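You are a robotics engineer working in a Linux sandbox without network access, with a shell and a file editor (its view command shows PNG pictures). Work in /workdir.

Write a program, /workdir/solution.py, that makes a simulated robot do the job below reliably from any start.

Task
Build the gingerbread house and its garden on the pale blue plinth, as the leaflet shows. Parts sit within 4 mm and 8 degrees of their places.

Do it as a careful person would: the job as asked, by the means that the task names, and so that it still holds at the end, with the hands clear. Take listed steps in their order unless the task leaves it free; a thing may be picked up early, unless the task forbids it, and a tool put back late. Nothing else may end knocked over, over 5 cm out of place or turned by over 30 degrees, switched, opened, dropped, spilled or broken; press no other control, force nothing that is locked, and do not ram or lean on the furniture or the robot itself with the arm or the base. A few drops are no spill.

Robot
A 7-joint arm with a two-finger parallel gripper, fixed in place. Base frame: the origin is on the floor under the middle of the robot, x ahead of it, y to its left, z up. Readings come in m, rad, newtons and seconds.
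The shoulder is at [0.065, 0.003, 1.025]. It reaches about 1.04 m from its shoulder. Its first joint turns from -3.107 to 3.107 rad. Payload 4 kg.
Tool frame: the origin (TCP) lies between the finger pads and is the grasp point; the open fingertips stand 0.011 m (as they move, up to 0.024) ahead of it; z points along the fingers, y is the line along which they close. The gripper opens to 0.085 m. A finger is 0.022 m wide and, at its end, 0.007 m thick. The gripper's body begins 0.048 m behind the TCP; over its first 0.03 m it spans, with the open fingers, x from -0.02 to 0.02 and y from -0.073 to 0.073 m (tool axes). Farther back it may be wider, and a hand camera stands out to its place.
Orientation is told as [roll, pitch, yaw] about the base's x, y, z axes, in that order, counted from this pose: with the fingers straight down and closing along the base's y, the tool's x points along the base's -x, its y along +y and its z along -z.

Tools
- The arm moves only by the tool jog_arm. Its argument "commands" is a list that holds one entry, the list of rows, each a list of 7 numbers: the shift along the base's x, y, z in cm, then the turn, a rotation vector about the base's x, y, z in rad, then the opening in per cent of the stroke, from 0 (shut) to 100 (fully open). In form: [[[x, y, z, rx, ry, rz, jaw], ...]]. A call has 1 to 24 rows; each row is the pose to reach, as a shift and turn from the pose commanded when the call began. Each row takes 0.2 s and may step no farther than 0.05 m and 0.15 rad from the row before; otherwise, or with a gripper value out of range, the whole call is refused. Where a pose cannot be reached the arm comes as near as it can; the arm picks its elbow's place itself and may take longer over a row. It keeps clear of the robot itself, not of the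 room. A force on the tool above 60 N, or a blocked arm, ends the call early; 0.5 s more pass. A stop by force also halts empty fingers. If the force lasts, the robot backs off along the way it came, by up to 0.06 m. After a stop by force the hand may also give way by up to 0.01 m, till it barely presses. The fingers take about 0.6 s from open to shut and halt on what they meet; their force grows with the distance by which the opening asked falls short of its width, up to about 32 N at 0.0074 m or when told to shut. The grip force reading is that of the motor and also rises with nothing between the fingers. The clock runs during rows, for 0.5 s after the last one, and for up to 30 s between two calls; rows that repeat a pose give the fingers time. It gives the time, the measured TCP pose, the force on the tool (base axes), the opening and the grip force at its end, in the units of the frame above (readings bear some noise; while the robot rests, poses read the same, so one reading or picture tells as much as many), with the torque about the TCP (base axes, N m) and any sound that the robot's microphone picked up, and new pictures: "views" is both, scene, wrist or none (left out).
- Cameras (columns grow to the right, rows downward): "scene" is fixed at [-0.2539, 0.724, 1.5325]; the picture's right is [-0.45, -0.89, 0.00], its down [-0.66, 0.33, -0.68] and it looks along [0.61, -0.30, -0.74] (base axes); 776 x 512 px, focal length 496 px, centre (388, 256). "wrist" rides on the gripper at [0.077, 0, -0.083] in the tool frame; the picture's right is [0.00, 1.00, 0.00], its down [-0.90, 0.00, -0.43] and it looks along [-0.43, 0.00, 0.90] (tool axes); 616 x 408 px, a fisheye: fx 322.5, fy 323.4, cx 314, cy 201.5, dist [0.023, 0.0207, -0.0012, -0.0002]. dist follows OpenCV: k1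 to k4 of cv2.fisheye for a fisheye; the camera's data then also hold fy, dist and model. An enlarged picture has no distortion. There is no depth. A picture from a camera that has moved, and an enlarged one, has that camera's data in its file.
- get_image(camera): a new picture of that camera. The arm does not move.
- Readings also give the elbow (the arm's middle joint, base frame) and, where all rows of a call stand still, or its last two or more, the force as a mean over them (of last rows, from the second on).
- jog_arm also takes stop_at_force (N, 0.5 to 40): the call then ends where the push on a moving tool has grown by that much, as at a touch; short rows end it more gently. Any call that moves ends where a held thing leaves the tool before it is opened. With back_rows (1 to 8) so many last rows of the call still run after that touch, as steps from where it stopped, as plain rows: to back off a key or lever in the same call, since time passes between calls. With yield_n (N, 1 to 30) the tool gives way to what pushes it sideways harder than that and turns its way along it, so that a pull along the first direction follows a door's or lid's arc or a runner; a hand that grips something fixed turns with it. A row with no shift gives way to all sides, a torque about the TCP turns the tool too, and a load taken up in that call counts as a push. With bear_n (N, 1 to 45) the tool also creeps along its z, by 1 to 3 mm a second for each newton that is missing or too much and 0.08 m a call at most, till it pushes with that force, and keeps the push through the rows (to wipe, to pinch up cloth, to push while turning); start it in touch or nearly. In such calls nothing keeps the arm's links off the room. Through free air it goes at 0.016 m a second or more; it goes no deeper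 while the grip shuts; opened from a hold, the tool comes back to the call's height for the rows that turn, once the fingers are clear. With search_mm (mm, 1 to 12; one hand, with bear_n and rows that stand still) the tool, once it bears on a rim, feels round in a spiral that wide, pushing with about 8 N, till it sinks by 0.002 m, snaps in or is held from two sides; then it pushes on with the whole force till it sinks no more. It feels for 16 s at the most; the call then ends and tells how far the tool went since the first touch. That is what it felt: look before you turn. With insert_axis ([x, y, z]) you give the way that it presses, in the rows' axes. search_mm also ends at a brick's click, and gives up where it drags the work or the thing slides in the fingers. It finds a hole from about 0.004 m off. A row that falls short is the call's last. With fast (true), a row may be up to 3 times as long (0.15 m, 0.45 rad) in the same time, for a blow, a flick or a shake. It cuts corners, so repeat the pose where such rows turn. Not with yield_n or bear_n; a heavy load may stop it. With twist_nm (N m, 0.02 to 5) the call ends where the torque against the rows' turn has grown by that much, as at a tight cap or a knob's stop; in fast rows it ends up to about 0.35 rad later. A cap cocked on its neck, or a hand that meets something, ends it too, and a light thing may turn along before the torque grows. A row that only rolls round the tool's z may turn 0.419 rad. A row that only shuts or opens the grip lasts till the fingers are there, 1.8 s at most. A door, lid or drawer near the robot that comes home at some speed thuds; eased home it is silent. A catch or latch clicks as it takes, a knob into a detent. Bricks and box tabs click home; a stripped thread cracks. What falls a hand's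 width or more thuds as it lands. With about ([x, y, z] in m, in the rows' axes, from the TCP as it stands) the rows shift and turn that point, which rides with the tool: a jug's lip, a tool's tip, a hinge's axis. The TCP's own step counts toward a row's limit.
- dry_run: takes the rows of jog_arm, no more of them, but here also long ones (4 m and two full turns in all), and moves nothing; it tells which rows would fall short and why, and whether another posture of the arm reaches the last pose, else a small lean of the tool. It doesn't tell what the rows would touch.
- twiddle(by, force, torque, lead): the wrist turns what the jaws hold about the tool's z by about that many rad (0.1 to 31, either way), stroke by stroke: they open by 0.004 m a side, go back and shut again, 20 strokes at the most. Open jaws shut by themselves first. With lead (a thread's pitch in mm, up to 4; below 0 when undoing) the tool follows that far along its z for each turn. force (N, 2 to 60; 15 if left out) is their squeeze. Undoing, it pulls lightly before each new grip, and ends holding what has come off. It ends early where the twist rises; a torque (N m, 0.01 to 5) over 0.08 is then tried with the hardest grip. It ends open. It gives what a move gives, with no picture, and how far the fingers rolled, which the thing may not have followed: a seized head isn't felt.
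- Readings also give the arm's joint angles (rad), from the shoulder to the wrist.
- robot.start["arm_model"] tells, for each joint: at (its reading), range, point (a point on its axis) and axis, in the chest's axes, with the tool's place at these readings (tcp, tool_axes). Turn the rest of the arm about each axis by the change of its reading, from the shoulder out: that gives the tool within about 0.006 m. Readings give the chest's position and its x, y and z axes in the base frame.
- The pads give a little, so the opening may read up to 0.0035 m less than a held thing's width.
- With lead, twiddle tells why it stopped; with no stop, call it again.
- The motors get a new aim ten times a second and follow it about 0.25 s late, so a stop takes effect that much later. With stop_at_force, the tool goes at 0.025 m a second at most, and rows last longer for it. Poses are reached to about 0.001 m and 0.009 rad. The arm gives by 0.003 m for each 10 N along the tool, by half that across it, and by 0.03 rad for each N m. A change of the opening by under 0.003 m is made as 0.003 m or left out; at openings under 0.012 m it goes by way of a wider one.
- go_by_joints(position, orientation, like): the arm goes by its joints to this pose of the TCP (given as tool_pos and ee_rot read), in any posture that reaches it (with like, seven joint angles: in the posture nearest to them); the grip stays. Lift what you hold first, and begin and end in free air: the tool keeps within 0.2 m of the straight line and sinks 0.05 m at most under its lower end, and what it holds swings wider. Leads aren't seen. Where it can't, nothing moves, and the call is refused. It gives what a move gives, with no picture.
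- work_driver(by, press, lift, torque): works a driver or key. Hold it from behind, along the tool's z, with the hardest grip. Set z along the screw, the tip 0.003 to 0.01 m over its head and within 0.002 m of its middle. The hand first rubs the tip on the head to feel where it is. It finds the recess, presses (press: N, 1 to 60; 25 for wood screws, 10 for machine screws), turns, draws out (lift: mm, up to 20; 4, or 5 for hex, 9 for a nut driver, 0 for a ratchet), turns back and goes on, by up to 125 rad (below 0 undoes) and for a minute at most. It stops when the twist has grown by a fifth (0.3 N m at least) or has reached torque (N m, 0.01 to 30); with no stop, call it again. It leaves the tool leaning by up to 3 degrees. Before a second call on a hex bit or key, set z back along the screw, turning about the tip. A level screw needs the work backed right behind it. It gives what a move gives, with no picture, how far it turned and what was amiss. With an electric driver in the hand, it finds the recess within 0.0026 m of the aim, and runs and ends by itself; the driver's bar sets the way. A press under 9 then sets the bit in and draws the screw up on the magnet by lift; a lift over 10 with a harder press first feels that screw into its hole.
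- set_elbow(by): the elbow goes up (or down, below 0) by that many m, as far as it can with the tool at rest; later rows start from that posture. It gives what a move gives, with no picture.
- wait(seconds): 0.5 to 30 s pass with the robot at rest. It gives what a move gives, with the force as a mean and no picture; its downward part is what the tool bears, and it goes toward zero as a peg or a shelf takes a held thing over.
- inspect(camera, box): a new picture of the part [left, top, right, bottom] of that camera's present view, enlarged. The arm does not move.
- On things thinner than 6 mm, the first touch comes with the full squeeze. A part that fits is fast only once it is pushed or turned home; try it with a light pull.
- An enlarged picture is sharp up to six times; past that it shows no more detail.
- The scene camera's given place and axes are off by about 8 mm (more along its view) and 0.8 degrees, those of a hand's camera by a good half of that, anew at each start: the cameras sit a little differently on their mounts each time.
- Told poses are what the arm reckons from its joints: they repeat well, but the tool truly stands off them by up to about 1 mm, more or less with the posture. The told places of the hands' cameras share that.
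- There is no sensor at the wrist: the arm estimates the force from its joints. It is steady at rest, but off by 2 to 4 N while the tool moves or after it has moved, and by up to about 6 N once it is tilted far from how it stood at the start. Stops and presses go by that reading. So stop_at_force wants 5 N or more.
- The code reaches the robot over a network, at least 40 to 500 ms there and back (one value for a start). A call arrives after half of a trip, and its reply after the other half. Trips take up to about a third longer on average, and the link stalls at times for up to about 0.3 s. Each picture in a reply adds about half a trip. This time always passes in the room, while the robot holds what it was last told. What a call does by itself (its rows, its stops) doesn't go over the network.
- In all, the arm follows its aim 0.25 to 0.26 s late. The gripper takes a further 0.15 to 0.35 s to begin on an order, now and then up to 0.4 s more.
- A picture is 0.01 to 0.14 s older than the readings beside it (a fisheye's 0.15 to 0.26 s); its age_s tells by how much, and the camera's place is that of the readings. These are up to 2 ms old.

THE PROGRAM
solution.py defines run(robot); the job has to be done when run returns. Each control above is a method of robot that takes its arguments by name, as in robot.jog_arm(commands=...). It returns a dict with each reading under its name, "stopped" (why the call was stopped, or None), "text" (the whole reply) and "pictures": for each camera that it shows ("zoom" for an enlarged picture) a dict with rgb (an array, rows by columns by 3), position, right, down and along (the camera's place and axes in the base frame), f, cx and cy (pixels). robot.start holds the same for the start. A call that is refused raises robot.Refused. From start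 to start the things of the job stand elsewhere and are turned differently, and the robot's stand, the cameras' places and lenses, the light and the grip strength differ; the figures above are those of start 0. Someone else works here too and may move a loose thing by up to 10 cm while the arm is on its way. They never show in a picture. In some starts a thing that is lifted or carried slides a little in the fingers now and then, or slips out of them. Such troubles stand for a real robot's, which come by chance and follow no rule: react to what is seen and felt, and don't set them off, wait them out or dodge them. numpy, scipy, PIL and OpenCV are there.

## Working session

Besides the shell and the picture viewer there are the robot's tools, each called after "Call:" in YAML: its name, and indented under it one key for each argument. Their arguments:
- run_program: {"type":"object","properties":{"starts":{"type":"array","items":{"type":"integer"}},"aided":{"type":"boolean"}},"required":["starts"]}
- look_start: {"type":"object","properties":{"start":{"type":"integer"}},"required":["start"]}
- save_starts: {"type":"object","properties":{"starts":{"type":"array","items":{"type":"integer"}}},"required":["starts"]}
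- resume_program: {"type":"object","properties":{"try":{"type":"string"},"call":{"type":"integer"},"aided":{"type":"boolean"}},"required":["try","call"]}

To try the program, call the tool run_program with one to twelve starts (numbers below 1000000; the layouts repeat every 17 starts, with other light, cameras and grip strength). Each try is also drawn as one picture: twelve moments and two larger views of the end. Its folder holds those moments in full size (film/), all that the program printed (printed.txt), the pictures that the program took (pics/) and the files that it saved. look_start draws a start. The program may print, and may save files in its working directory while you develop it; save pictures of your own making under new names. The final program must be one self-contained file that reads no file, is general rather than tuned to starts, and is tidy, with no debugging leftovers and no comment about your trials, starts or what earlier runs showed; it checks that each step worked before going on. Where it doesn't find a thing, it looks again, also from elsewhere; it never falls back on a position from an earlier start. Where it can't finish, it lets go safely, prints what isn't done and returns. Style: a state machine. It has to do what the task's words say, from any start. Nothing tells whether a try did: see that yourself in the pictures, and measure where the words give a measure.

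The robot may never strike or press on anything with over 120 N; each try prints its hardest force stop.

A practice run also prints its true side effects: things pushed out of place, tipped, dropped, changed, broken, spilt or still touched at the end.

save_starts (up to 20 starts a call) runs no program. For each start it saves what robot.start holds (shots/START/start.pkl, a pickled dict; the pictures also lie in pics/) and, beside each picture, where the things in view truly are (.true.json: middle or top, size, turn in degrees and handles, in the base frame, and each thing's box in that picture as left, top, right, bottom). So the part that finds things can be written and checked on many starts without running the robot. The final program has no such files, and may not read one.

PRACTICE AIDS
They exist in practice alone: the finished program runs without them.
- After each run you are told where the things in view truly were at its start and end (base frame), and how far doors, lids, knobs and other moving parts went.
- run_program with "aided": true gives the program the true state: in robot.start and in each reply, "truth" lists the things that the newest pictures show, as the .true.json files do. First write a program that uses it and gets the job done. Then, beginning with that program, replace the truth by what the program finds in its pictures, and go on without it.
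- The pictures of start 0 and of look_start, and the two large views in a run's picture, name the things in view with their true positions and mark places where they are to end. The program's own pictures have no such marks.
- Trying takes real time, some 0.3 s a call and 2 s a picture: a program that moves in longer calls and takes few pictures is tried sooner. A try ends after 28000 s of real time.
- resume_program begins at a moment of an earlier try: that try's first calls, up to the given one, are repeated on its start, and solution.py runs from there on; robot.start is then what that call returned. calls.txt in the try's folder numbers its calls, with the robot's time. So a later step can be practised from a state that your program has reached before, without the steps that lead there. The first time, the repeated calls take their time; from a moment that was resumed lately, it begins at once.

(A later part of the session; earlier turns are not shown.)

```bash
cd /workdir; sed -n 260,510p src/i_builder.py
```

```text
    def grip(self):
        """Closes the fingers on the part, no harder than it needs."""
        part, arm, grip = self.part, self.arm, self.plan.grasp.grip
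        merit, pose = self.sight_part()
        if merit > part.seen:
            if np.linalg.norm(pose[:3, 3] - part.pose[:3, 3]) > 5 * MM:
                return self.let_go
            part.pose = pose
        for count, shortfall in enumerate(grip.shortfalls):
            if count:
                arm.grip(grip.width + 6)
            arm.grip(grip.width - shortfall)
            if arm.squeeze > grip.firm * (1 - 0.12 * count) and arm.width < grip.width + 2.5:
                part.held, part.done = inverse(arm.pose) @ part.pose, False
                self.holding, self.held_width, self.anchor = True, arm.width, part.held
                if part.home is not None and self.attempts[part.name] == 1 and not self.tries:
                    part.home[:2, 3] = (inverse(self.kit) @ part.pose)[:2, 3]
                return self.lift
        return self.let_go

    def lift(self):
        """Lifts the part out of its slot or off the table."""
        start = self.arm.aim
        if self.arm.feel(raised(start, 32), GENTLY["speed"], GENTLY["stop_at_force"]):
            return self.carry
        if not self.sight_held():
            return self.lost
        self.arm.feel(start, 0.02, 6)
        return self.let_go

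    def carry(self):
        """Carries the part to where its way into its place begins."""
        self.go(self.plan.place.route[0] @ inverse(self.part.held))
        return self.approach

    def sight_plinth(self):
        """Measures over the plinth how far the tool truly stands off its told pose."""
        plinth = self.bench.plinth
        pose, quality = fit(plinth, [self.cameras.whole("wrist")], spread(0.7, 0.7, 0.7, 0.1, 0.1, 0.2),
                            self.bench.part_bodies())
        self.plinth_in_doubt |= quality < 0.3 or farthest_shift(PLINTH, plinth.pose, pose) > 3 * MM
        return plinth.pose @ inverse(pose) if quality > 0.4 else np.eye(4)

    def sight_held(self):
        """Measures the part in the hand, and tells whether it is still held.

        Each fit starts from where the part was gripped or has last clearly slid to, so that errors don't add up.
        Between the pads a part turns, or slides up or down, much more readily than it slides sideways.
        """
        part, arm, grip = self.part, self.arm, self.plan.grasp.grip
        arm.rest()
        self.drift = self.sight_plinth() if self.plan.final else np.eye(4)
        tool = self.drift @ arm.pose
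        part.pose = tool @ self.anchor
        views = self.close_ups(part.body)
        views[0].pose = self.drift @ views[0].pose
        for view in views:
            view.blockers[0].pose = tool
        usual, possible = grip.play * np.array([(0.5, 0.4, 1.5, 0.7, 2, 1.2), (2.2, 0.5, 4, 0.7, 6, 1.5)])
        pads = tool @ at(z=fingertip(grip.width) - 8, pitch=math.atan2(-tool[2, 0], -tool[2, 2]) / DEG)
        merit, pose = self.track(part, views, pads, usual, possible, 3.5)
        change = motion_of(inverse(part.pose) @ pose)
        slid = np.linalg.norm(change[:3]) > 2.5 * MM or np.linalg.norm(change[3:]) > 3 * DEG
        if merit > 0.8 * part.seen:
            part.held = inverse(tool) @ pose
            self.anchor = part.held if slid else self.anchor
        part.pose = tool @ part.held
        return arm.squeeze > 0.9 or merit > part.seen and (arm.squeeze > 0.4 or not slid)

    def tool_at(self, pose):
        """The pose to tell the arm for the held part to be at a pose."""
        return inverse(self.drift) @ pose @ inverse(self.part.held)

    def approach(self):
        """Brings the part right over its place."""
        if not self.sight_held():
            return self.lost
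        for pose in self.plan.place.route:
            self.arm.move(self.tool_at(pose), speed=0.06, stop_at_force=12)
        return self.align

    def align(self):
        """Measures the part over its place until it stands true."""
        if not self.sight_held():
            return self.lost
        if self.arm.width > self.held_width + 1.2:
            raise Stopped(f"the {self.part.name} is caught and pries the fingers open")
        entry = self.tool_at(self.plan.place.route[-1])
        miss = motion_of(inverse(entry @ self.part.held) @ self.arm.pose @ self.part.held)
        if (np.linalg.norm(miss[:2]) > 1.2 * MM or np.linalg.norm(miss[3:]) > 2 * DEG) and self.again("align", 8):
            self.arm.move(entry, **GENTLY)
            return self.align
        return self.insert

    def headroom(self, pose):
        """How many mm short of a pose the held part must stay for the fingers to keep off everything."""
        fingers, bodies = hand(round(self.arm.width), False), self.bench.bodies(self.part)
        return next((rise for rise in range(6) if gaps([Body(fingers, raised(pose, rise) @ inverse(self.part.held))],
                                                       bodies, MM).min() > 0), 6)

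    def insert(self):
        """Lets the part down by stages, checking at each that it has gone in and not stayed on a rim."""
        place, (x, y) = self.plan.place, NUDGES[self.tries["level miss"]]
        goal = place.goal @ at(x + np.clip(1.3 * self.tries["tilted miss"], -2.6, 2.6), y)
        self.arm.move(self.tool_at(raised(goal, place.stages[0] - 1.5)), **GENTLY)
        for height in place.stages[1:]:
            target = raised(goal, height + self.headroom(raised(goal, height)))
            tool = shifted(self.arm.aim, (self.tool_at(target) - self.arm.aim)[2, 3] * UP)
            self.arm.feel(tool, 0.012, 8)
            if not self.sight_held():
                return self.lost
            held_back = height != place.stages[-1] and (self.arm.pose - tool)[2, 3] > 3 * MM
            if held_back or (inverse(target) @ self.part.pose)[2, 3] > 3 * MM:
                return self.withdraw
        return self.release

    def withdraw(self):
        """Lifts a part that did not go in, for another try: toward its lower end, if the other stayed on a rim."""
        tilt = motion_of(inverse(self.plan.place.goal) @ self.part.pose)[4]
        self.tries.update({"tilted miss": np.sign(tilt)} if abs(tilt) > 2.5 * DEG else {"level miss": 1})
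        retry = self.again("insert", len(NUDGES) - 1)
        if not retry and not self.plan.final:
            return self.release
        rise = (self.tool_at(self.plan.place.route[-1]) - self.arm.aim)[2, 3]
        self.arm.move(shifted(self.arm.aim, max(0.0, rise + 1 * MM) * UP), speed=0.03)
        return self.align if retry else self.set_aside

    def release(self):
        """Opens the fingers and draws them off the part."""
        place = self.plan.place
        self.part.pose, self.holding = place.goal, False
        self.arm.grip(place.opening)
        self.arm.move(shifted(self.arm.aim, place.retreat), speed=0.05, stop_at_force=12)
        return self.check if self.plan.final else self.choose

    def confirm(self, part, views):
        """Measures a part that should be in its place, and notes whether it is."""
        merit, pose = self.track(part, views, part.pose, (1.2, 1.2, 1.2, 2, 2, 2), (3, 3, 3, 3, 3, 3))
        part.pose = pose if merit > part.seen else part.pose
        part.done = merit > 2 * part.seen and self.bench.sits_right(part)

    def check(self):
        """Looks whether the part has stayed in its place."""
        self.arm.rest()
        self.confirm(self.part, self.close_ups(self.part.body))
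        if not self.part.done:
            self.beware(self.plan.place.goal)
        return self.choose

    # ------------------------------------------------------------------------------------------------ trouble

    def beware(self, pose):
        """Bears in mind that the present grasp did not work with the part at a pose."""
        self.part.mishaps.append(pose @ self.plan.grasp.pose)

    def back_out(self):
        """Takes a held part that is over or in its place back along its way in."""
        entry, *way_out = map(self.tool_at, self.plan.place.route[::-1])
        x, y, rise = (entry - self.arm.aim)[:3, 3]
        if math.hypot(x, y) < 8 * MM and rise > -8 * MM:
            self.arm.move(shifted(self.arm.aim, max(0.0, rise) * UP), *way_out, **GENTLY)

    def let_go(self):
        """Opens the fingers where they are, and lifts them clear."""
        self.holding = False
        self.beware(self.plan.pick.pose)
        self.arm.grip(self.plan.pick.opening)
        self.arm.move(raised(self.arm.aim, 50), speed=0.05)
        return self.choose

    def lost(self):
        """The part has left the fingers."""
        print(f"the {self.part.name} has left the fingers")
        self.holding, self.part.pose, place = False, None, self.arm.pose[:3, 3]
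        self.arm.grip(self.plan.place.opening)
        self.arm.move(raised(self.arm.aim, 45), speed=0.05, stop_at_force=12)
        return functools.partial(self.search, place)

    def set_aside(self):
        """Takes a part that will not go into its place to the rack or to a free spot, for a new grasp."""
        self.beware(self.plan.place.goal)
        self.back_out()
        place = self.planner.refuge(self.part, self.plan.grasp)
        if place is None:
            return self.finish
        self.plan = self.plan._replace(place=place, final=False)
        self.tries.clear()
        return self.carry

    def recover(self, trouble):
        """After a move that ended early: backs off, and goes on from what the hand then holds."""
        print(f"stopped: {trouble}")
        if not self.again("recovery", 6):
            return self.finish
        if self.holding and not self.sight_held():
            return self.lost
        if not self.holding and self.plan is not None:
            self.arm.opening = max(self.arm.opening, self.plan.place.opening)
        self.arm.back_off()
        if self.bench is None:
            return self.find_kit
        if self.part is None and not any(part.done for part in self.bench.parts):
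            return self.survey
        if self.holding:
            self.back_out()
            return self.set_aside if self.tries["recovery"] > 2 and self.plan.final else self.carry
        if self.plan is not None and self.part is not None:
            self.beware(self.plan.pick.pose)
        return self.choose

    # ------------------------------------------------------------------------------------------------ the end

    def review(self):
        """Looks over the house from several sides, and takes up again whatever is no longer in its place."""
        self.attempts["review"] += 1
        if self.attempts["review"] > 2:
            return self.finish
        views = [view for y in (-60, 60) for view in self.look_around(self.bench.point(0, y, 25), 0.26, 3)]
        self.follow_plinth(views)
        for part in self.bench.parts:
            if part.home is None or self.bench.topmost(part) is part:
                self.confirm(part, views)
        return self.finish if all(part.done for part in self.bench.parts) else self.choose

    def finish(self):
        """Leaves the hand empty and clear of the house, and tells what is not done."""
        with contextlib.suppress(Stopped, self.robot.Refused):
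            if self.holding:
                bottom = placed(self.arm.pose @ self.part.held, self.part.shape.corners)[:, 2].min()
                drop = bottom - self.bench.ground(self.arm.pose[:3, 3])[2]
                self.arm.feel(shifted(self.arm.aim, -drop * UP), 0.02, 5)
                self.holding = False
                self.arm.grip(self.plan.place.opening)
                self.arm.move(raised(self.arm.aim, 50), speed=0.05)
        with contextlib.suppress(Stopped, self.robot.Refused):
            for tool in self.planner.viewpoints(self.bench.point(-60, -250, 0), 0.36, 1) if self.planner else ():
                self.go(tool)
        missing = [part.name for part in (self.bench.parts if self.bench else parts_in_order()) if not part.done]
        print(f"not done: {', '.join(missing)}" if missing else "the house and its garden are built")


def run(robot):
    Builder(robot).run()
```

```bash
cd /workdir; cat src/f_parts.py
```

```text
# ---------------------------------------------------------------------------------------------------- the parts

# A grip is a width in mm, how many mm short of it the jaws are driven at each try, the force that then holds,
# and how freely the part may shift in it.
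Grip = collections.namedtuple("Grip", "width shortfalls firm play", defaults=[1.0])
Grasp = collections.namedtuple("Grasp", "pose grip cost")
# Twins are turns that leave a part the same, rests the ways it can lie, stages the heights by which it is let down.
Kind = collections.namedtuple("Kind", "shape colour grasps twins rests stages")

# Plates break and gumdrops dent in a hard grip, so the jaws only just close on them.  The wafer roll gives a little.
# A candy stick is hard to see between the fingers, but bears a grip in which it hardly shifts.
PLATE_GRIP = Grip(PLATE, (0.85,) * 5, 2.4)
GUMDROP_GRIP = Grip(18, (1.2, 1.4, 1.4, 1.5, 1.6), 2.2)
CANDY_GRIP = Grip(10, (3.0, 3.5, 4.0), 9.0, 0.25)
ROLL_GRIP = Grip(12.5, (2.0,) * 2, 1.2)
KNOB_GRIP = Grip(18, (2.0, 2.5, 3.0), 6.5)
CHIMNEY_FACE_GRIP, CHIMNEY_SIDE_GRIP = (Grip(width, (1.5, 2.0, 2.5), 5.5) for width in (22, 36))
TAB_STAGES = (TAB_DEPTH + 4, TAB_DEPTH - 5, 0)
GUMDROP_DEPTH = 13.0


def grasps(grip, heights, leans=(0,), across=0, offsets=(0,), past=0, cost=0.0):
    """Ways to hold a part with a grip.

    The fingertips reach `past` mm beyond one of the heights, best the first; the tool leans in the plane of its pads.
    """
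    return [Grasp(at(yaw=across) @ at(x=offset, z=height, pitch=lean) @ at(yaw=side, roll=180)
                  @ at(z=past - fingertip(grip.width)), grip,
                  cost + min(3.0, (lean / 30) ** 2) + abs(height - heights[0]) / 5 + abs(offset) / 25)
            for height, lean, offset, side in itertools.product(
                heights, sorted({sign * lean for lean in leans for sign in (1, -1)}), offsets, (0, 180))]


def spins(count):
    return [at(yaw=360 * k / count) for k in range(count)]


def plate_kind(shape, colour, heights, twins=1, stages=TAB_STAGES, offsets=(0,)):
    holds = grasps(PLATE_GRIP, heights, (0, 12, 22, 32, 42), offsets=offsets)
    return Kind(shape, colour, holds, spins(twins), [at(roll=90)], stages)


def gumdrop_kind(shape, colour):
    holds = (grasps(GUMDROP_GRIP, (12,), (0, 12)) + grasps(GUMDROP_GRIP, (14,), (22,))
             + grasps(GUMDROP_GRIP, (10.5,), (35, 48, 56)) + grasps(GUMDROP_GRIP, (12,), (72, 90, 108), past=3))
    return Kind(shape, colour, holds, spins(24), [at(), at(pitch=90)], (GUMDROP_DEPTH + 4, GUMDROP_DEPTH - 6))


WALLS = plate_kind(WALL, "ginger", (29, 35), 2, offsets=(0, 8, -8, 16, -16, 26, -26))
DARK_TREES = plate_kind(DARK_TREE, "fir", (26, 30), 2)
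LIGHT_TREES = plate_kind(LIGHT_TREE, "lime", (51.5, 54), 2, (54, 43, 18, 0))
FENCES = plate_kind(FENCE, "wafer", (6, 10), 2)
CANDIES = Kind(CANDY, "icing", grasps(CANDY_GRIP, (24,), (0, 15, 30)) + grasps(CANDY_GRIP, (32,), (64,), past=-0.8),
               spins(24), [at(pitch=90)], TAB_STAGES)
PANELS = Kind(PANEL, "ginger", [grasp for across, cost in ((0, 0), (45, 0.8), (90, 1.2), (135, 0.8))
                                for height, lean in ((7.5, 0), (10, 15), (12.5, 30))
                                for grasp in grasps(KNOB_GRIP, (height,), (lean,), across, cost=cost + lean / 12)],
              spins(2), [at()], (16, 0))
ROLLS = Kind(ROLL, "wafer", [grasp for heights, lean in (((-3.5, -2), 0), ((-2.5, -1), 12), ((-0.5,), 24), ((1.5,), 36))
                             for grasp in grasps(ROLL_GRIP, heights, (lean,), offsets=(0, 14, -14, 28, -28))],
             [spin @ at(roll=angle) for spin in spins(2) for angle in (0, 11, -11)], [at()], (10, 0))
CHIMNEYS = Kind(CHIMNEY, "chocolate", grasps(CHIMNEY_FACE_GRIP, (20.5, 24), (0, 15, 45))
                + grasps(CHIMNEY_SIDE_GRIP, (20.5, 16), (0, 15, 45), 90, cost=0.3)
                + grasps(CHIMNEY_FACE_GRIP, (25,), (70, 90, 110, 135), past=2)
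                + grasps(CHIMNEY_SIDE_GRIP, (20,), (70, 90, 110, 135, 180), 90, past=2),
                spins(2), [at(), at(roll=90), at(pitch=90), at(roll=180)], (23, 0))


def lying(shape, rest, place):
    """The pose of a shape that is turned as `rest` and lies on a level surface, with its middle over a place."""
    middle, lowest = placed(rest, shape.middle), placed(rest, shape.corners)[:, 2].min()
    return shifted(rest, place - [middle[0], middle[1], lowest])


class Part:
    """One part of the house: where the kit offers it, where it belongs on the plinth, and where it is.

    A finding of it counts from the merit `seen` on; pale parts take on the plinth's blue and never rate high.
    `mishaps` are the tool's poses at which something went wrong, `misses` the places where it was sought in vain.
    """

    def __init__(self, name, kind, goal, home=None):
        self.name, self.kind, self.shape, self.goal, self.home = name, kind, kind.shape, goal, home
        self.pose, self.held, self.done = None, None, False
        self.seen = 0.09 if self.shape in (FENCE, CANDY) else 0.15
        self.mishaps, self.misses = [], []

    @property
    def body(self):
        return Body(self.shape, self.pose)


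def parts_in_order():
    """The parts in the order of the leaflet's steps."""
    def racked(x, y):
        return at(x, y, 0, -90)

    def roof(side):
        return at(30, 0, RIDGE_Z, roll=-side * ROOF_SLOPE) @ at(y=side * 33.8)

    return [
        Part("door gable", plate_kind(DOOR_GABLE, "ginger", (63,)), at(-16, 0, 0, -90), racked(55, 235)),
        Part("window gable", plate_kind(WINDOW_GABLE, "ginger", (63,)), at(76, 0, 0, -90), racked(100, 235)),
        Part("right wall", WALLS, at(30, -46.5), racked(55, 360)),
        Part("left wall", WALLS, at(30, 46.5), racked(100, 360)),
        Part("left roof panel", PANELS, roof(1)),
        Part("right roof panel", PANELS, roof(-1)),
        Part("ridge roll", ROLLS, at(30, 0, 99)),
        Part("chimney", CHIMNEYS, at(62, 0, 89, 90)),
        Part("right dark tree half", DARK_TREES, at(40, -106, 0, -90), racked(10, 285)),
        Part("left dark tree half", DARK_TREES, at(40, 106, 0, -90), racked(10, 370)),
        Part("left light tree half", LIGHT_TREES, at(40, 106), at(-120, -200, MAT_Z + 1, -90)),
        Part("right light tree half", LIGHT_TREES, at(40, -106), at(-120, -285, MAT_Z + 1, -90)),
        Part("door", plate_kind(DOOR, "crimson", (16, 20), 2, offsets=(0, 5, -5)), at(-40, -18), racked(10, 200)),
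        Part("figure", plate_kind(FIGURE, "ginger", (28, 33)), at(-40, 75, 0, -90), racked(-35, 200)),
        Part("orange gumdrop", gumdrop_kind(ORANGE_GUMDROP, "orange"), at(-42, -70, -GUMDROP_DEPTH)),
        Part("purple gumdrop", gumdrop_kind(PURPLE_GUMDROP, "purple"), at(-42, -108, -GUMDROP_DEPTH)),
        Part("right candy stick", CANDIES, at(-86, -30), racked(-110, 330)),
        Part("left candy stick", CANDIES, at(-86, 30), racked(-110, 380)),
        Part("right fence", FENCES, at(-86, -75, 0, -90), racked(-35, 285)),
        Part("left fence", FENCES, at(-86, 75, 0, -90), racked(-35, 370))]


# The table, the mat, the rack, the candy sticks' stand, the light trees' stands and the roll's cradle.
FIXTURES = [Shape([(corners, "wood") for corners in pieces]) for pieces in (
    [box((-400, 500), 900, (-60, TABLE_Z))], [box((-170, 130), 420, (TABLE_Z, MAT_Z))],
    [box((-55, 120), (165, 410), (MAT_Z, -1))], [box((-130, -90), (310, 400), (MAT_Z, -1))],
    [box(x, y, (MAT_Z, z)) + [-120, place, 0] for place in (-200, -285) for x, y, z in ((12, 3.5, 8), (10, 21, -11))],
    [box(2.5, 2.5, (MAT_Z, -12)) + [x, y, 0] for x in (-65, -45) for y in (-195, -275)])]


class Bench:
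    """What is known of the kit on the table."""

    def __init__(self, kit):
        self.kit, self.parts = kit, parts_in_order()
        self.plinth = Body(PLINTH, kit)
        self.fixtures = [self.plinth] + [Body(shape, kit) for shape in FIXTURES]
        for part in self.parts:
            part.pose = None if part.home is None else kit @ part.home

    def point(self, x, y, z):
        return placed(self.kit, np.array([x, y, z]) * MM)

    def goal(self, part):
        return self.plinth.pose @ part.goal

    def move_plinth(self, pose):
        """Notes that the plinth has slid to a pose, with all that stands on it."""
        for part in self.parts:
            if part.done:
                part.pose = pose @ inverse(self.plinth.pose) @ part.pose
        self.plinth.pose = pose

    def part_bodies(self, but=None):
        return [part.body for part in self.parts if part is not but and part.pose is not None]

    def bodies(self, but=None):
        return self.fixtures + self.part_bodies(but)

    def leaflet(self, behind=()):
        """The space that is left to the leaflet, which leans back behind the mat and behind the given points."""
        foot = max([130, *(placed(inverse(self.kit), point)[0] / MM + 12 for point in behind)])
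        return Body(LEAFLET_SPACE, self.kit @ at(foot, 0, TABLE_Z))

    def ground(self, point):
        """The point on the plinth, the rack, the mat or the table that lies under or over a point."""
        x, y, _ = placed(inverse(self.kit), point)
        tops = [placed(self.kit, [x, y, body.shape.high[2]]) for body in self.fixtures[:5]]
        solid = [top for top, body in zip(tops, self.fixtures) if body.distance(top[None], MM) < 0.5 * MM]
        return max([placed(self.kit, [x, y, TABLE_Z * MM]), *solid], key=lambda top: top[2])

    def sightings(self, part, views, around=None, count=5):
        """The places where the pictures best agree on a patch of the part's colour, over the table or near a point."""
        cell, others = 4 * MM, self.part_bodies(part)
        xs, ys = np.arange(-0.25, 0.28, cell), np.arange(-0.64, 0.64, cell)
        if around is not None:
            xs, ys = (np.arange(-0.16, 0.16, cell) + middle for middle in placed(inverse(self.kit), around)[:2])
        plane, votes, voters = self.kit @ at(z=-7), 0.0, 0.5
        for view in views:
            logs, inside = view.flattened(view.logs, plane, xs, ys)
            free = inside * view.flattened(view.free_of(others), plane, xs, ys)[0]
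            votes, voters = votes + free * likeness(logs - view.white, part.kind.colour), voters + free
        size, grid = np.sort(part.shape.high - part.shape.low), np.stack(np.meshgrid(xs, ys), -1)
        chart = cv2.GaussianBlur(votes / voters, (0, 0), 0.25 * size[1] / cell)
        for _ in range(count):
            strength, place = chart.max(), grid.reshape(-1, 2)[chart.argmax()]
            if strength < 0.06:
                return
            for _ in range(6):
                patch = np.linalg.norm(grid - place, axis=2) < part.shape.radius + 2 * cell
                place = np.average(grid[patch], 0, np.maximum(chart[patch] - 0.4 * strength, 1e-9))
            chart[patch | (chart == strength)] = 0
            yield self.ground(placed(plane, [*place, 0]))

    def measure(self, part, pose, views, mm):
        """Measures a part that may lie so many mm from a pose."""
        body = Body(part.shape, pose)
        finding = measure(body, views, self.bodies(part), spread(mm, mm, 2, 3.5, 3.5, 2 * mm), frame(body.middle))
        return finding._replace(pose=self.settled(part, finding.pose))

    def settled(self, part, pose):
        """A measured pose, brought onto the surface that the part lies on, unless it may stick in its socket."""
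        gap = gaps([Body(part.shape, pose)], self.fixtures[:5], 5 * MM).min()
        rests = abs(gap) < 4.5 * MM and np.linalg.norm((pose - self.goal(part))[:2, 3]) > 8 * MM
        return levelled(part.shape, shifted(pose, -gap * UP) if rests else pose)

    def at_rest(self, part, views, place):
        """The best finding of a part near a place, in any of the ways that it can lie."""
        others, shape = self.bodies(part), part.shape
        views = [view for view in views if view.sees(place[None] + 10 * MM * UP, others)[0]]
        views = sorted(views, key=lambda view: np.linalg.norm(view.eye - place) / view.focal[0])[:5]
        steps = np.linspace(-1, 1, 5) * max(7 * MM, 0.2 * shape.radius)
        shifts, starts = np.array(list(itertools.product(steps, steps, [0]))), []
        for rest in part.kind.rests if views else ():
            poses = [lying(shape, spin @ rest, place) for spin in spins(24)]
            scores = np.array([agreement(Body(shape, pose), views, (), shifts) for pose in poses])
            starts += [shifted(poses[spin], shifts[scores[spin].argmax()]) for spin in np.argsort(-scores.max(1))[:3]]
        return best_of(self.measure(part, start, views, 3.5) for start in starts)

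    def seated(self, part, views):
        """The best finding of a part in its place in the kit or in the house."""
        seats = [self.goal(part)] + ([] if part.home is None else [self.kit @ part.home])
        return best_of(self.measure(part, seat, views, 2) for seat in seats)

    def locate(self, part, views, around=None):
        """The best finding of a part that lies loose, anywhere or near a point.

        A place at which a close look has not borne the part out counts only as a last resort.
        """
        def weighed(place):
            finding = self.at_rest(part, views, place)
            doubtful = any(np.linalg.norm((place - miss)[:2]) < 0.6 * part.shape.radius for miss in part.misses)
            return finding._replace(merit=min(finding.merit, 0.2)) if doubtful else finding

        return best_of(map(weighed, self.sightings(part, views, around)))

    def sits_right(self, part):
        """Whether a part is within what the task allows of its place, with some margin."""
        goal = self.goal(part)
        miss = np.linalg.norm(part.body.middle - placed(goal, part.shape.middle))
        axes = [0] if part.shape is ROLL else [2] if len(part.kind.twins) > 2 else [0, 2]
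        return miss < 3.4 * MM and all(abs(goal[:3, axis] @ part.pose[:3, axis]) > math.cos(7 * DEG) for axis in axes)

    def topmost(self, part):
        """The topmost of the placed parts that rest on a part and on each other, or else the part itself."""
        lifted = Body(part.shape, shifted(part.pose, 6 * MM * UP))
        resting = [other for other in self.parts[self.parts.index(part) + 1:]
                   if other.done and gaps([lifted], [other.body], MM)[0] < -2 * MM]
        return self.topmost(resting[-1]) if resting else part
```

```bash
cd /workdir; cat src/c_vision.py
```

```text
# ---------------------------------------------------------------------------------------------------- vision

# Each colour's mean and deviation in redness, blueness and brightness, relative to the plinth's blue.
PALETTE = {
    "blue": ((0.0, 0.01, -0.1), (0.03, 0.06, 0.25)), "socket": ((-0.11, 0.2, -1.0), (0.06, 0.1, 0.3)),
    "wood": ((0.165, -0.44, -0.35), (0.025, 0.045, 0.3)),
    "ginger": ((0.35, -0.49, -1.08), (0.045, 0.11, 0.4)), "chocolate": ((0.29, -0.21, -1.4), (0.045, 0.07, 0.27)),
    "wafer": ((0.155, -0.63, -0.6), (0.03, 0.1, 0.4)), "icing": ((0.15, -0.22, -0.05), (0.04, 0.08, 0.3)),
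    "fir": ((-0.63, -0.7, -0.9), (0.16, 0.2, 0.42)), "lime": ((-0.43, -0.96, -0.45), (0.09, 0.17, 0.33)),
    "crimson": ((0.88, 0.02, -1.6), (0.18, 0.22, 0.4)),
    "red": ((0.94, -0.15, -1.4), (0.12, 0.12, 0.5)), "yellow": ((0.01, -1.05, -0.25), (0.06, 0.18, 0.35)),
    "orange": ((0.33, -0.38, -0.55), (0.04, 0.11, 0.35)), "purple": ((0.33, 0.22, -0.7), (0.07, 0.17, 0.45)),
}
BACKGROUND = {"blue", "wood"}
TO_FEATURES = np.array([[1, 0, 0], [-1.23, -1.15, 1], [0.3, 1, 0]], np.float32)


def likeness(logs, colour, shade=0.0):
    """How sure it is, from 0 to 1, that balanced logarithms of red, green and blue show a colour of the palette.

    The thing may lie in a shadow that takes up to `shade` off its brightness.
    """
    features = logs @ TO_FEATURES

    def density(name):
        mean, deviation = np.array(PALETTE[name], np.float32)
        off = features - mean
        off[..., 2] += np.clip(-off[..., 2], 0, shade)
        return np.exp(-0.5 * ((off / deviation) ** 2).sum(-1)) / deviation.prod()

    own = density(colour)
    return own / (own + sum(density(name) for name in BACKGROUND - {colour}) + 3)


class View:
    """A picture with its camera's pose (x right, y down, z along the view)."""

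    def __init__(self, picture):
        self.rgb = np.asarray(picture["rgb"])
        axes = np.array([picture["right"], picture["down"], picture["along"]], float).T
        self.pose = frame(picture["position"], Rotation.from_matrix(axes).as_matrix())
        self.focal = np.array([picture["f"], picture.get("fy", picture["f"])], float)
        self.centre = np.array([picture["cx"], picture["cy"]], float) - 0.5
        self.fisheye = picture.get("dist") if picture.get("model") == "fisheye" else None
        self.size = np.array(self.rgb.shape[1::-1])
        self.white, self.shade, self.blockers = None, 0.0, []

    @property
    def eye(self):
        return self.pose[:3, 3]

    def logs(self):
        return np.log(cv2.GaussianBlur(self.rgb.astype(np.float32), (0, 0), 0.7) + 8)

    def project(self, points):
        local = (np.asarray(points) - self.eye) @ self.pose[:3, :3]
        if self.fisheye is None:
            return self.centre + self.focal * local[..., :2] / np.maximum(local[..., 2:], 1e-3)
        radius = np.linalg.norm(local[..., :2], axis=-1, keepdims=True) + 1e-12
        angle = np.arctan2(radius, local[..., 2:])
        bent = angle * (1 + sum(k * angle ** (2 * i + 2) for i, k in enumerate(self.fisheye)))
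        return self.centre + self.focal * local[..., :2] * bent / radius

    def inside(self, pixels, margin=2):
        return ((pixels >= margin) & (pixels <= self.size - 1 - margin)).all(-1)

    def sample(self, image, pixels):
        """Values of an image of this view at a two-dimensional array of pixels."""
        return cv2.remap(image, pixels.astype(np.float32), None, cv2.INTER_LINEAR, borderMode=cv2.BORDER_REPLICATE)

    def free_of(self, bodies):
        """An image that is 1 wherever none of the bodies, and no part of the robot, is in the picture."""
        image = np.ones(self.rgb.shape[:2], np.float32)
        for body in [*bodies, *self.blockers]:
            for hull in body.shape.hulls:
                corners = placed(body.pose, hull.points[hull.vertices])
                corners = corners[(corners - self.eye) @ self.pose[:3, 2] > 0.02]
                if len(corners) > 2:
                    cv2.fillConvexPoly(image, cv2.convexHull(self.project(corners).astype(np.int32)), 0)
        return cv2.erode(image, np.ones((5, 5), np.uint8))

    def sees(self, points, bodies):
        seen = self.inside(self.project(points))
        for body in [*bodies, *self.blockers]:
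            if seen.any():
                seen[seen] = ~body.hides(points[seen], self.eye)
        return seen

    def likeness(self, pixels, colour):
        return likeness(self.sample(self.logs, pixels) - self.white, colour, self.shade)

    def flattened(self, image, plane, xs, ys):
        """An image of this view redrawn on a grid in the x-y plane of a pose, and which cells lie in the picture."""
        grid = np.stack([*np.meshgrid(xs, ys), np.zeros((len(ys), len(xs)))], -1)
        pixels = self.project(placed(plane, grid))
        return self.sample(image, pixels), self.inside(pixels)


class Trace:
    """How strongly a picture shows an edge at each distance from where a body's edges are expected."""

    def __init__(self, view, body, others, reach):
        points, tangents, first, second, outward, lengths, colours = body.shape.edges
        rays = unit(placed(inverse(body.pose), view.eye) - points)
        facing = np.c_[(first * rays).sum(1), (second * rays).sum(1)]
        bend = (first * second).sum(1)
        rim, mark = (facing[:, 0] > 0) != (facing[:, 1] > 0), bend > 0.9999
        keep = rim | (facing.min(1) > 0.25) & (mark | (bend < 0.85))
        keep[keep] = view.sees(placed(body.pose, points[keep]), [body, *others])
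        across = np.cross(tangents, rays)
        lengths = lengths * np.linalg.norm(across, axis=1)
        across = unit(across) * np.sign((across * outward).sum(1))[:, None]
        inset = body.shape.rounding * np.where(rim[:, None], 1.414 * outward - across, 0.414 * outward)
        self.view, self.points = view, (points - inset * ~mark[:, None])[keep]
        self.weights = (lengths * np.where(rim, 1.0, np.where(mark, 0.7, 0.3)))[keep]
        if not keep.any():
            return
        world = placed(body.pose, self.points)
        self.pixels = view.project(world)
        along, aside = (view.project(placed(body.pose, self.points + 0.1 * MM * way[keep])) - self.pixels
                        for way in (tangents, across))
        self.normals = unit(along)[:, ::-1] * [-1, 1]
        self.normals *= np.sign((self.normals * aside).sum(1))[:, None]
        self.scale = view.focal[0] / np.linalg.norm(world.mean(0) - view.eye)
        self.span = int(np.clip(reach * self.scale, 4, 90)) + 3
        lines = self.pixels[:, None] + self.normals[:, None] * np.arange(-self.span, self.span + 1)[:, None]
        taps = [lines + along[:, None] * k for k in (-6, 0, 6)]
        slope = gaussian_filter1d(sum(view.sample(view.logs, tap) for tap in taps) / 3, 0.9, axis=1, order=1)
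        self.contrast = np.linalg.norm(slope, axis=2) * view.inside(lines)
        self.response = self.contrast ** 2 / (self.contrast ** 2 + 0.04 ** 2)
        bounding = np.where(rim | mark, colours[:len(keep)], "")[keep]
        for colour in set(bounding) & set(PALETTE) if view.white is not None else ():
            rows, gap = bounding == colour, max(2, round(0.5 * MM * self.scale))
            match = np.pad(view.likeness(lines[rows], colour), ((0, 0), (gap, gap)), "edge")
            self.response[rows] *= 0.25 + 0.75 * match[:, :-2 * gap] * (1 - 0.6 * match[:, 2 * gap:])

    def offsets(self, pose):
        """How many pixels each edge sample lies outward of where it was traced, with the body at this pose."""
        return ((self.view.project(placed(pose, self.points)) - self.pixels) * self.normals).sum(1)

    def peaks(self, offsets):
        """Offset and strength of the edge that lies nearest to each of these offsets."""
        cells, rows = np.arange(1 - self.span, self.span), np.arange(len(offsets))
        before, here, after = self.contrast[:, :-2], self.contrast[:, 1:-1], self.contrast[:, 2:]
        slack = 1.0 + 0.3 * MM * self.scale
        merit = (self.response[:, 1:-1] * ((here >= before) & (here > after))
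                 * np.exp(-0.5 * ((cells - offsets[:, None]) / slack) ** 2))
        best = merit.argmax(1)
        before, here, after = before[rows, best], here[rows, best], after[rows, best]
        return cells[best] + 0.5 * (after - before) / np.maximum(2 * here - before - after, 1e-6), merit[rows, best]


Fit = collections.namedtuple("Fit", "pose quality")


def spread(x, y, z, roll, pitch, yaw):
    """Standard deviations of a pose, from millimetres and degrees."""
    return np.r_[np.array([x, y, z]) * MM, np.array([roll, pitch, yaw]) * DEG]


def fit(body, views, prior, others=(), pivot=None):
    """Fits a body's edges to pictures.

    The body may have moved, along and about the axes of `pivot`, by the standard deviations `prior`.  The result
    holds the pose and the share of the edges that were found.
    """
    pivot = body.pose if pivot is None else pivot
    local, rng = inverse(pivot) @ body.pose, np.random.default_rng(0)
    lever = np.linalg.norm(placed(local, body.shape.corners), axis=1).max()
    change, width = np.zeros(6), 1.0

    def pose_at(amounts):
        return pivot @ motion(amounts * prior) @ local

    for stage in range(3):
        reach = 3 * width * (prior[:3].max() + lever * prior[3:].max())
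        traces = [Trace(view, Body(body.shape, pose_at(change)), others, reach) for view in views]
        traces = [trace for trace in traces if len(trace.points) > 3]
        if not traces:
            return Fit(body.pose, 0.0)
        rates = [np.column_stack([trace.offsets(pose_at(change + step)) for step in np.eye(6) * 0.01]) / 0.01
                 for trace in traces]
        if stage < 2:
            change = change + best_shift(traces, rates, change, width, rng)
        width *= 0.3
    for _ in range(5):
        information, pull, found = np.eye(6), -change, 0.0
        for trace, rate in zip(traces, rates):
            offsets = trace.offsets(pose_at(change))
            peaks, strength = trace.peaks(offsets)
            weights = trace.weights / (10 * MM) * strength ** 2 / (0.4 ** 2 + (0.15 * MM * trace.scale) ** 2)
            information += rate.T @ (rate * weights[:, None])
            pull = pull + rate.T @ (weights * (peaks - offsets))
            found += trace.weights @ strength
        change = change + np.linalg.solve(information, pull)
    return Fit(pose_at(change), found / sum(trace.weights.sum() for trace in traces))


def best_shift(traces, rates, change, width, rng):
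    """The further change of pose that lays the edges best on the traces, by sampling ever more narrowly."""
    total = sum(trace.weights.sum() for trace in traces)

    def ranked(trials, blur):
        scores = -0.5 * ((change + trials) ** 2).sum(1) / 100
        for trace, rate in zip(traces, rates):
            offsets = trials @ rate.T
            response = gaussian_filter1d(trace.response, max(0.7, blur * np.median(offsets.std(0))), axis=1)
            response[:, [0, -1]] = 0
            cells = np.clip(np.rint(offsets).astype(int) + trace.span, 0, 2 * trace.span)
            scores += response[np.arange(len(rate)), cells] @ trace.weights / total
        return trials[np.argsort(-scores)]

    best, covariance = np.zeros(6), np.eye(6) * (1.4 * width) ** 2
    for count in (1500, 600, 400, 300, 300, 200, 200):
        elite = ranked(np.vstack([best, rng.multivariate_normal(best, covariance, count)]), 0.12)[:25]
        best, covariance = elite[0], 0.8 * np.cov(elite.T) + 0.12 * covariance
    lines = np.vstack([np.eye(6), np.linalg.svd(np.vstack(rates), full_matrices=False)[2]])
    for _ in range(2):
        best = ranked(best + np.vstack([lines * step for step in np.linspace(-4, 4, 65) * width]), 0)[0]
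    return best


def agreement(body, views, others, shifts=np.zeros((1, 3))):
    """How well, from 0 to 1, a body's visible skin has the right colours in the pictures, for each of some shifts."""
    points, normals, colours = (column[::len(column) // 150 + 1] for column in body.shape.skin)
    points, normals = placed(body.pose, points), normals @ body.pose[:3, :3].T
    right, total = collections.defaultdict(float), collections.defaultdict(float)
    for view in views:
        facing = (unit(view.eye - points) * normals).sum(1)
        seen = facing > 0.3
        seen[seen] = view.sees(points[seen], [body, *others])
        for colour in set(colours[seen]) & set(PALETTE):
            rows = seen & (colours == colour)
            right[colour] += view.likeness(view.project(points[rows] + shifts[:, None]), colour) @ facing[rows]
            total[colour] += facing[rows].sum()
    if not total:
        return np.zeros(len(shifts))
    return np.exp(sum(total[c] * np.log(right[c] / total[c] + 0.01) for c in total) / sum(total.values()))


Finding = collections.namedtuple("Finding", "merit pose")
NOTHING = Finding(0.0, None)


def best_of(findings):
    return max([NOTHING, *findings], key=lambda finding: finding.merit)


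def measure(body, views, others, prior, pivot):
    """Fits a body, and rates from 0 to 1 how well both edges and colours bear the fit out."""
    result = fit(body, views, prior, others, pivot)
    return Finding(result.quality * agreement(Body(body.shape, result.pose), views, others)[0], result.pose)


def track(body, views, others, pivot, usual, possible, limit=math.inf):
    """Measures a body that is usually about where it is thought to be, but may have slid or turned much farther.

    `usual` and `possible` are standard deviations along and about the axes of `pivot`, which slides by `limit` times
    the latter at most.  A pose that would hide much of the body explains less of the pictures, and counts for less.
    """
    def allowed(slide):
        return (np.abs(slide @ pivot[:3, :3]) < limit * possible[:3]).all()

    def in_view(pose):
        return sum(Trace(view, Body(body.shape, pose), others, 0).weights.sum() for view in views) + 1 * MM

    best = measure(body, views, others, usual, pivot)
    steps = [np.arange(-4, 5) * 1.5 * reach if reach > 2 * MM else [0] for reach in possible[:3]]
    slides = np.array(list(filter(allowed, np.array(list(itertools.product(*steps))) @ pivot[:3, :3].T)))
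    scores = agreement(Body(body.shape, best.pose), views, others, slides)
    slide = slides[np.argmax(scores * (1 - 2 * np.linalg.norm(slides, axis=1)))]
    starts = [shifted(best.pose, slide)] if slide.any() else []
    if best.merit < 0.65:
        turns = [sign * 2.3 * angles for angles in np.diag(possible)[3:] if angles.max() > 5 * DEG for sign in (1, -1)]
        starts += [body.pose] + [pivot @ motion(six) @ inverse(pivot) @ body.pose for six in turns]
    poses = [fit(Body(body.shape, start), views, possible, others, pivot).pose for start in starts]
    rivals = [measure(Body(body.shape, pose), views, others, usual, pivot) for pose in poses]
    expected = in_view(best.pose)
    rival = best_of(Finding(merit * min(1.0, in_view(pose) / expected), pose)
                    for merit, pose in rivals if allowed((pose @ inverse(body.pose) @ pivot - pivot)[:3, 3]))
    return rival if rival.merit > 1.1 * best.merit + 0.06 else best


def find_plinth(view, shoulder, yaws):
    """The best fit of the plinth anywhere in a picture, starting from its pattern of pale blue and dark slots."""
    cell, half = 5 * MM, 42
    pattern = np.zeros((8 * half + 1,) * 2, np.float32)
    for outline, value in [(rectangle(0, 0, 210, 280), 1)] + [(mark[1], 0) for mark in PLINTH.marks]:
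        cv2.fillConvexPoly(pattern, np.rint(outline * MM / cell * 4 + 4 * half).astype(np.int32), value)
    pattern = cv2.resize(pattern, (2 * half + 1,) * 2, interpolation=cv2.INTER_AREA)
    rim = cv2.dilate(pattern, np.ones((9, 9), np.uint8))
    colours = view.rgb.astype(np.float32)
    blueness = np.minimum(colours[..., 2] - 0.6 * colours[..., 0], colours[..., 0] - 20)
    steps, best = np.arange(-1.0, 1.0, cell), (-1.0, None)
    planes = [frame(shoulder - UP * depth) for depth in np.arange(0.16, 0.42, 0.03)]
    maps = [view.flattened(blueness, plane, steps, steps) for plane in planes]
    for yaw in yaws:
        rotate = cv2.getRotationMatrix2D((half, half), -yaw, 1)
        template, mask = (cv2.warpAffine(image, rotate, pattern.shape) for image in (pattern, rim))
        template = mask * (template - (template * mask).sum() / mask.sum())
        for plane, (image, valid) in zip(planes, maps):
            scores = cv2.matchTemplate(image * valid, template, cv2.TM_CCORR) / np.abs(template).sum()
            _, score, _, (column, row) = cv2.minMaxLoc(scores)
            if score > best[0]:
                best = score, plane @ frame([steps[column + half], steps[row + half], 0], turn(UP * yaw * DEG))
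    ray = unit(best[1][:3, 3] - view.eye)
    fits = [fit(Body(PLINTH, shifted(best[1], ray * depth)), [view], spread(6, 6, 12, 0.7, 0.7, 2))
            for depth in np.arange(-0.06, 0.2, 0.025)]
    return max(fits, key=lambda result: result.quality)


def camera_depth(view, seat):
    """How far along the tool the wrist camera sits, judged by the open fingertips from about its seat on the tool."""
    view = copy.copy(view)
    view.pose, view.blockers = seat, []
    tips = fit(Body(OPEN_FINGERTIPS, np.eye(4)), [view], spread(0.5, 0.5, 1.5, 0.01, 0.01, 0.01))
    return seat[2, 3] - tips.pose[2, 3]


def calibrate(tools, views, plinths, mount):
    """The wrist camera's error on its mount and the plinth's pose that agree best with the plinth's fits.

    These leave the camera's place along the tool uncertain, so a second round takes that from the fingertips.
    """
    points = box(105, 140, (0, 0)) * MM
    seen = [placed(inverse(view.pose) @ plinth, points) for view, plinth in zip(views, plinths)]
    level = frame(plinths[0][:3, 3], turn(UP * math.atan2(plinths[0][1, 0], plinths[0][0, 0])))
    prior = np.r_[spread(5, 5, 7, 0.6, 0.6, 0.6), spread(50, 50, 50, 0.1, 0.1, 10)]

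    def solve(depth, doubt):
        def misses(amounts):
            error, change = (motion(six) for six in (amounts * prior).reshape(2, 6))
            gaps = [placed(tool @ mount @ error, corners) - placed(level @ change, points)
                    for tool, corners in zip(tools, seen)]
            return np.r_[np.ravel(gaps) / (0.7 * MM), amounts, ((mount @ error)[2, 3] - depth) / doubt]

        result = least_squares(misses, np.zeros(12), loss="soft_l1", f_scale=2.0)
        error, change = (motion(six) for six in (result.x * prior).reshape(2, 6))
        return error, level @ change, 0.7 * MM * np.sqrt(np.mean(result.fun[:-13] ** 2))

    seat = mount @ solve(0.0, math.inf)[0]
    return solve(np.median([camera_depth(view, seat) for view in views]), 0.1 * MM)
```

```bash
cd /workdir/dev; timeout 560 python t46.py 0.5 2 026_start44 024_start44 024_start46 026_start55 028_start66 2>&1 | tail -20; ls ../runs | tail -40
```

```text
CANDY          9 old [ 0.6  0.7  1.3 -0.1] [0.9 0.8 0.8 1. ] 2.0 new [0.3 0.3 0.9 0.5] [1.2 0.4 1.  1. ] 2.3
CHIMNEY        4 old [-0.2  0.1  0.7 -0.6] [0.5 0.3 0.4 0.3] 0.9 new [-0.2  0.1  0.8 -0.6] [0.5 0.3 0.3 0.2] 0.9
DARK_TREE      8 old [-0.1 -0.2  0.9 -0. ] [0.4 0.4 0.5 0.8] 0.8 new [-0.3 -0.2  0.5 -0.4] [0.7 0.3 0.7 0.9] 1.7
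DOOR           4 old [ 0.9  0.2  1.4 -0.9] [0.7 0.3 0.5 0.6] 1.6 new [ 1.   0.1  1.2 -0.2] [0.7 0.3 0.4 1.1] 1.6
DOOR_GABLE     6 old [ 0.   0.2 -0.2 -0.1] [1.  0.4 1.9 0.5] 1.9 new [-0.3  0.   0.3 -0.1] [0.5 0.7 1.  0.3] 1.1
FENCE          6 old [0.2 0.2 0.9 0.5] [1.1 0.7 0.7 1. ] 2.0 new [0.3 0.2 1.2 0.4] [0.4 0.4 1.  1. ] 1.0
FIGURE         4 old [0.3 0.6 0.3 0.2] [0.8 0.4 0.7 1. ] 1.4 new [0.2 0.6 0.2 0.1] [0.8 0.3 0.7 1. ] 1.4
LIGHT_TREE     8 old [-0.1  0.1  1.4 -0.3] [0.4 0.5 0.6 0.6] 0.6 new [-0.1  0.1  1.5 -0.3] [0.4 0.5 0.6 0.4] 0.7
ORANGE_GUMDROP 4 old [1.7 0.1 1.7 1.3] [1.1 0.6 1.2 1. ] 3.4 new [0.5 0.  1.  0.7] [0.4 0.4 1.2 0.6] 0.8
PANEL          16 old [-0.1  0.3 -0.5 -0.6] [0.7 0.5 2.4 0.9] 2.0 new [-0.1  0.3 -0.5 -0.6] [0.7 0.5 2.4 0.9] 2.0
PURPLE_GUMDROP 4 old [ 0.9  0.4  1.1 -0.4] [0.6 0.3 0.6 0.8] 1.7 new [0.8 0.4 0.8 0.6] [0.6 0.3 0.3 0.7] 1.6
ROLL           6 old [1.2 0.4 0.7 1.2] [1.  1.  1.6 0.8] 2.7 new [0.7 0.3 1.1 0.5] [0.9 0.9 1.2 0.6] 2.1
WALL           18 old [ 1.2  0.4  0.1 -0. ] [1.2 0.7 1.7 0.5] 2.4 new [1.1 0.4 0.1 0. ] [1.2 0.7 1.7 0.5] 2.4
WINDOW_GABLE   5 old [ 1.2 -0.   1.7  0.3] [1.2 0.3 0.8 0.3] 2.7 new [ 1.2 -0.1  1.7  0.3] [1.2 0.4 0.8 0.4] 2.7
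0.8113090410291619
023_start34
023_start35
023_start36
023_start38
023_start40
023_start41
024_start37
024_start39
024_start42
024_start43
024_start44
024_start45
024_start46
024_start47
024_start48
024_start49
024_start50
025_start0
026_start44
026_start49
026_start51
026_start52
026_start53
026_start54
026_start55
026_start56
026_start57
026_start58
027_start44
027_start54
028_start44
028_start53
028_start59
028_start60
028_start61
028_start62
028_start63
028_start64
028_start65
028_start66
```

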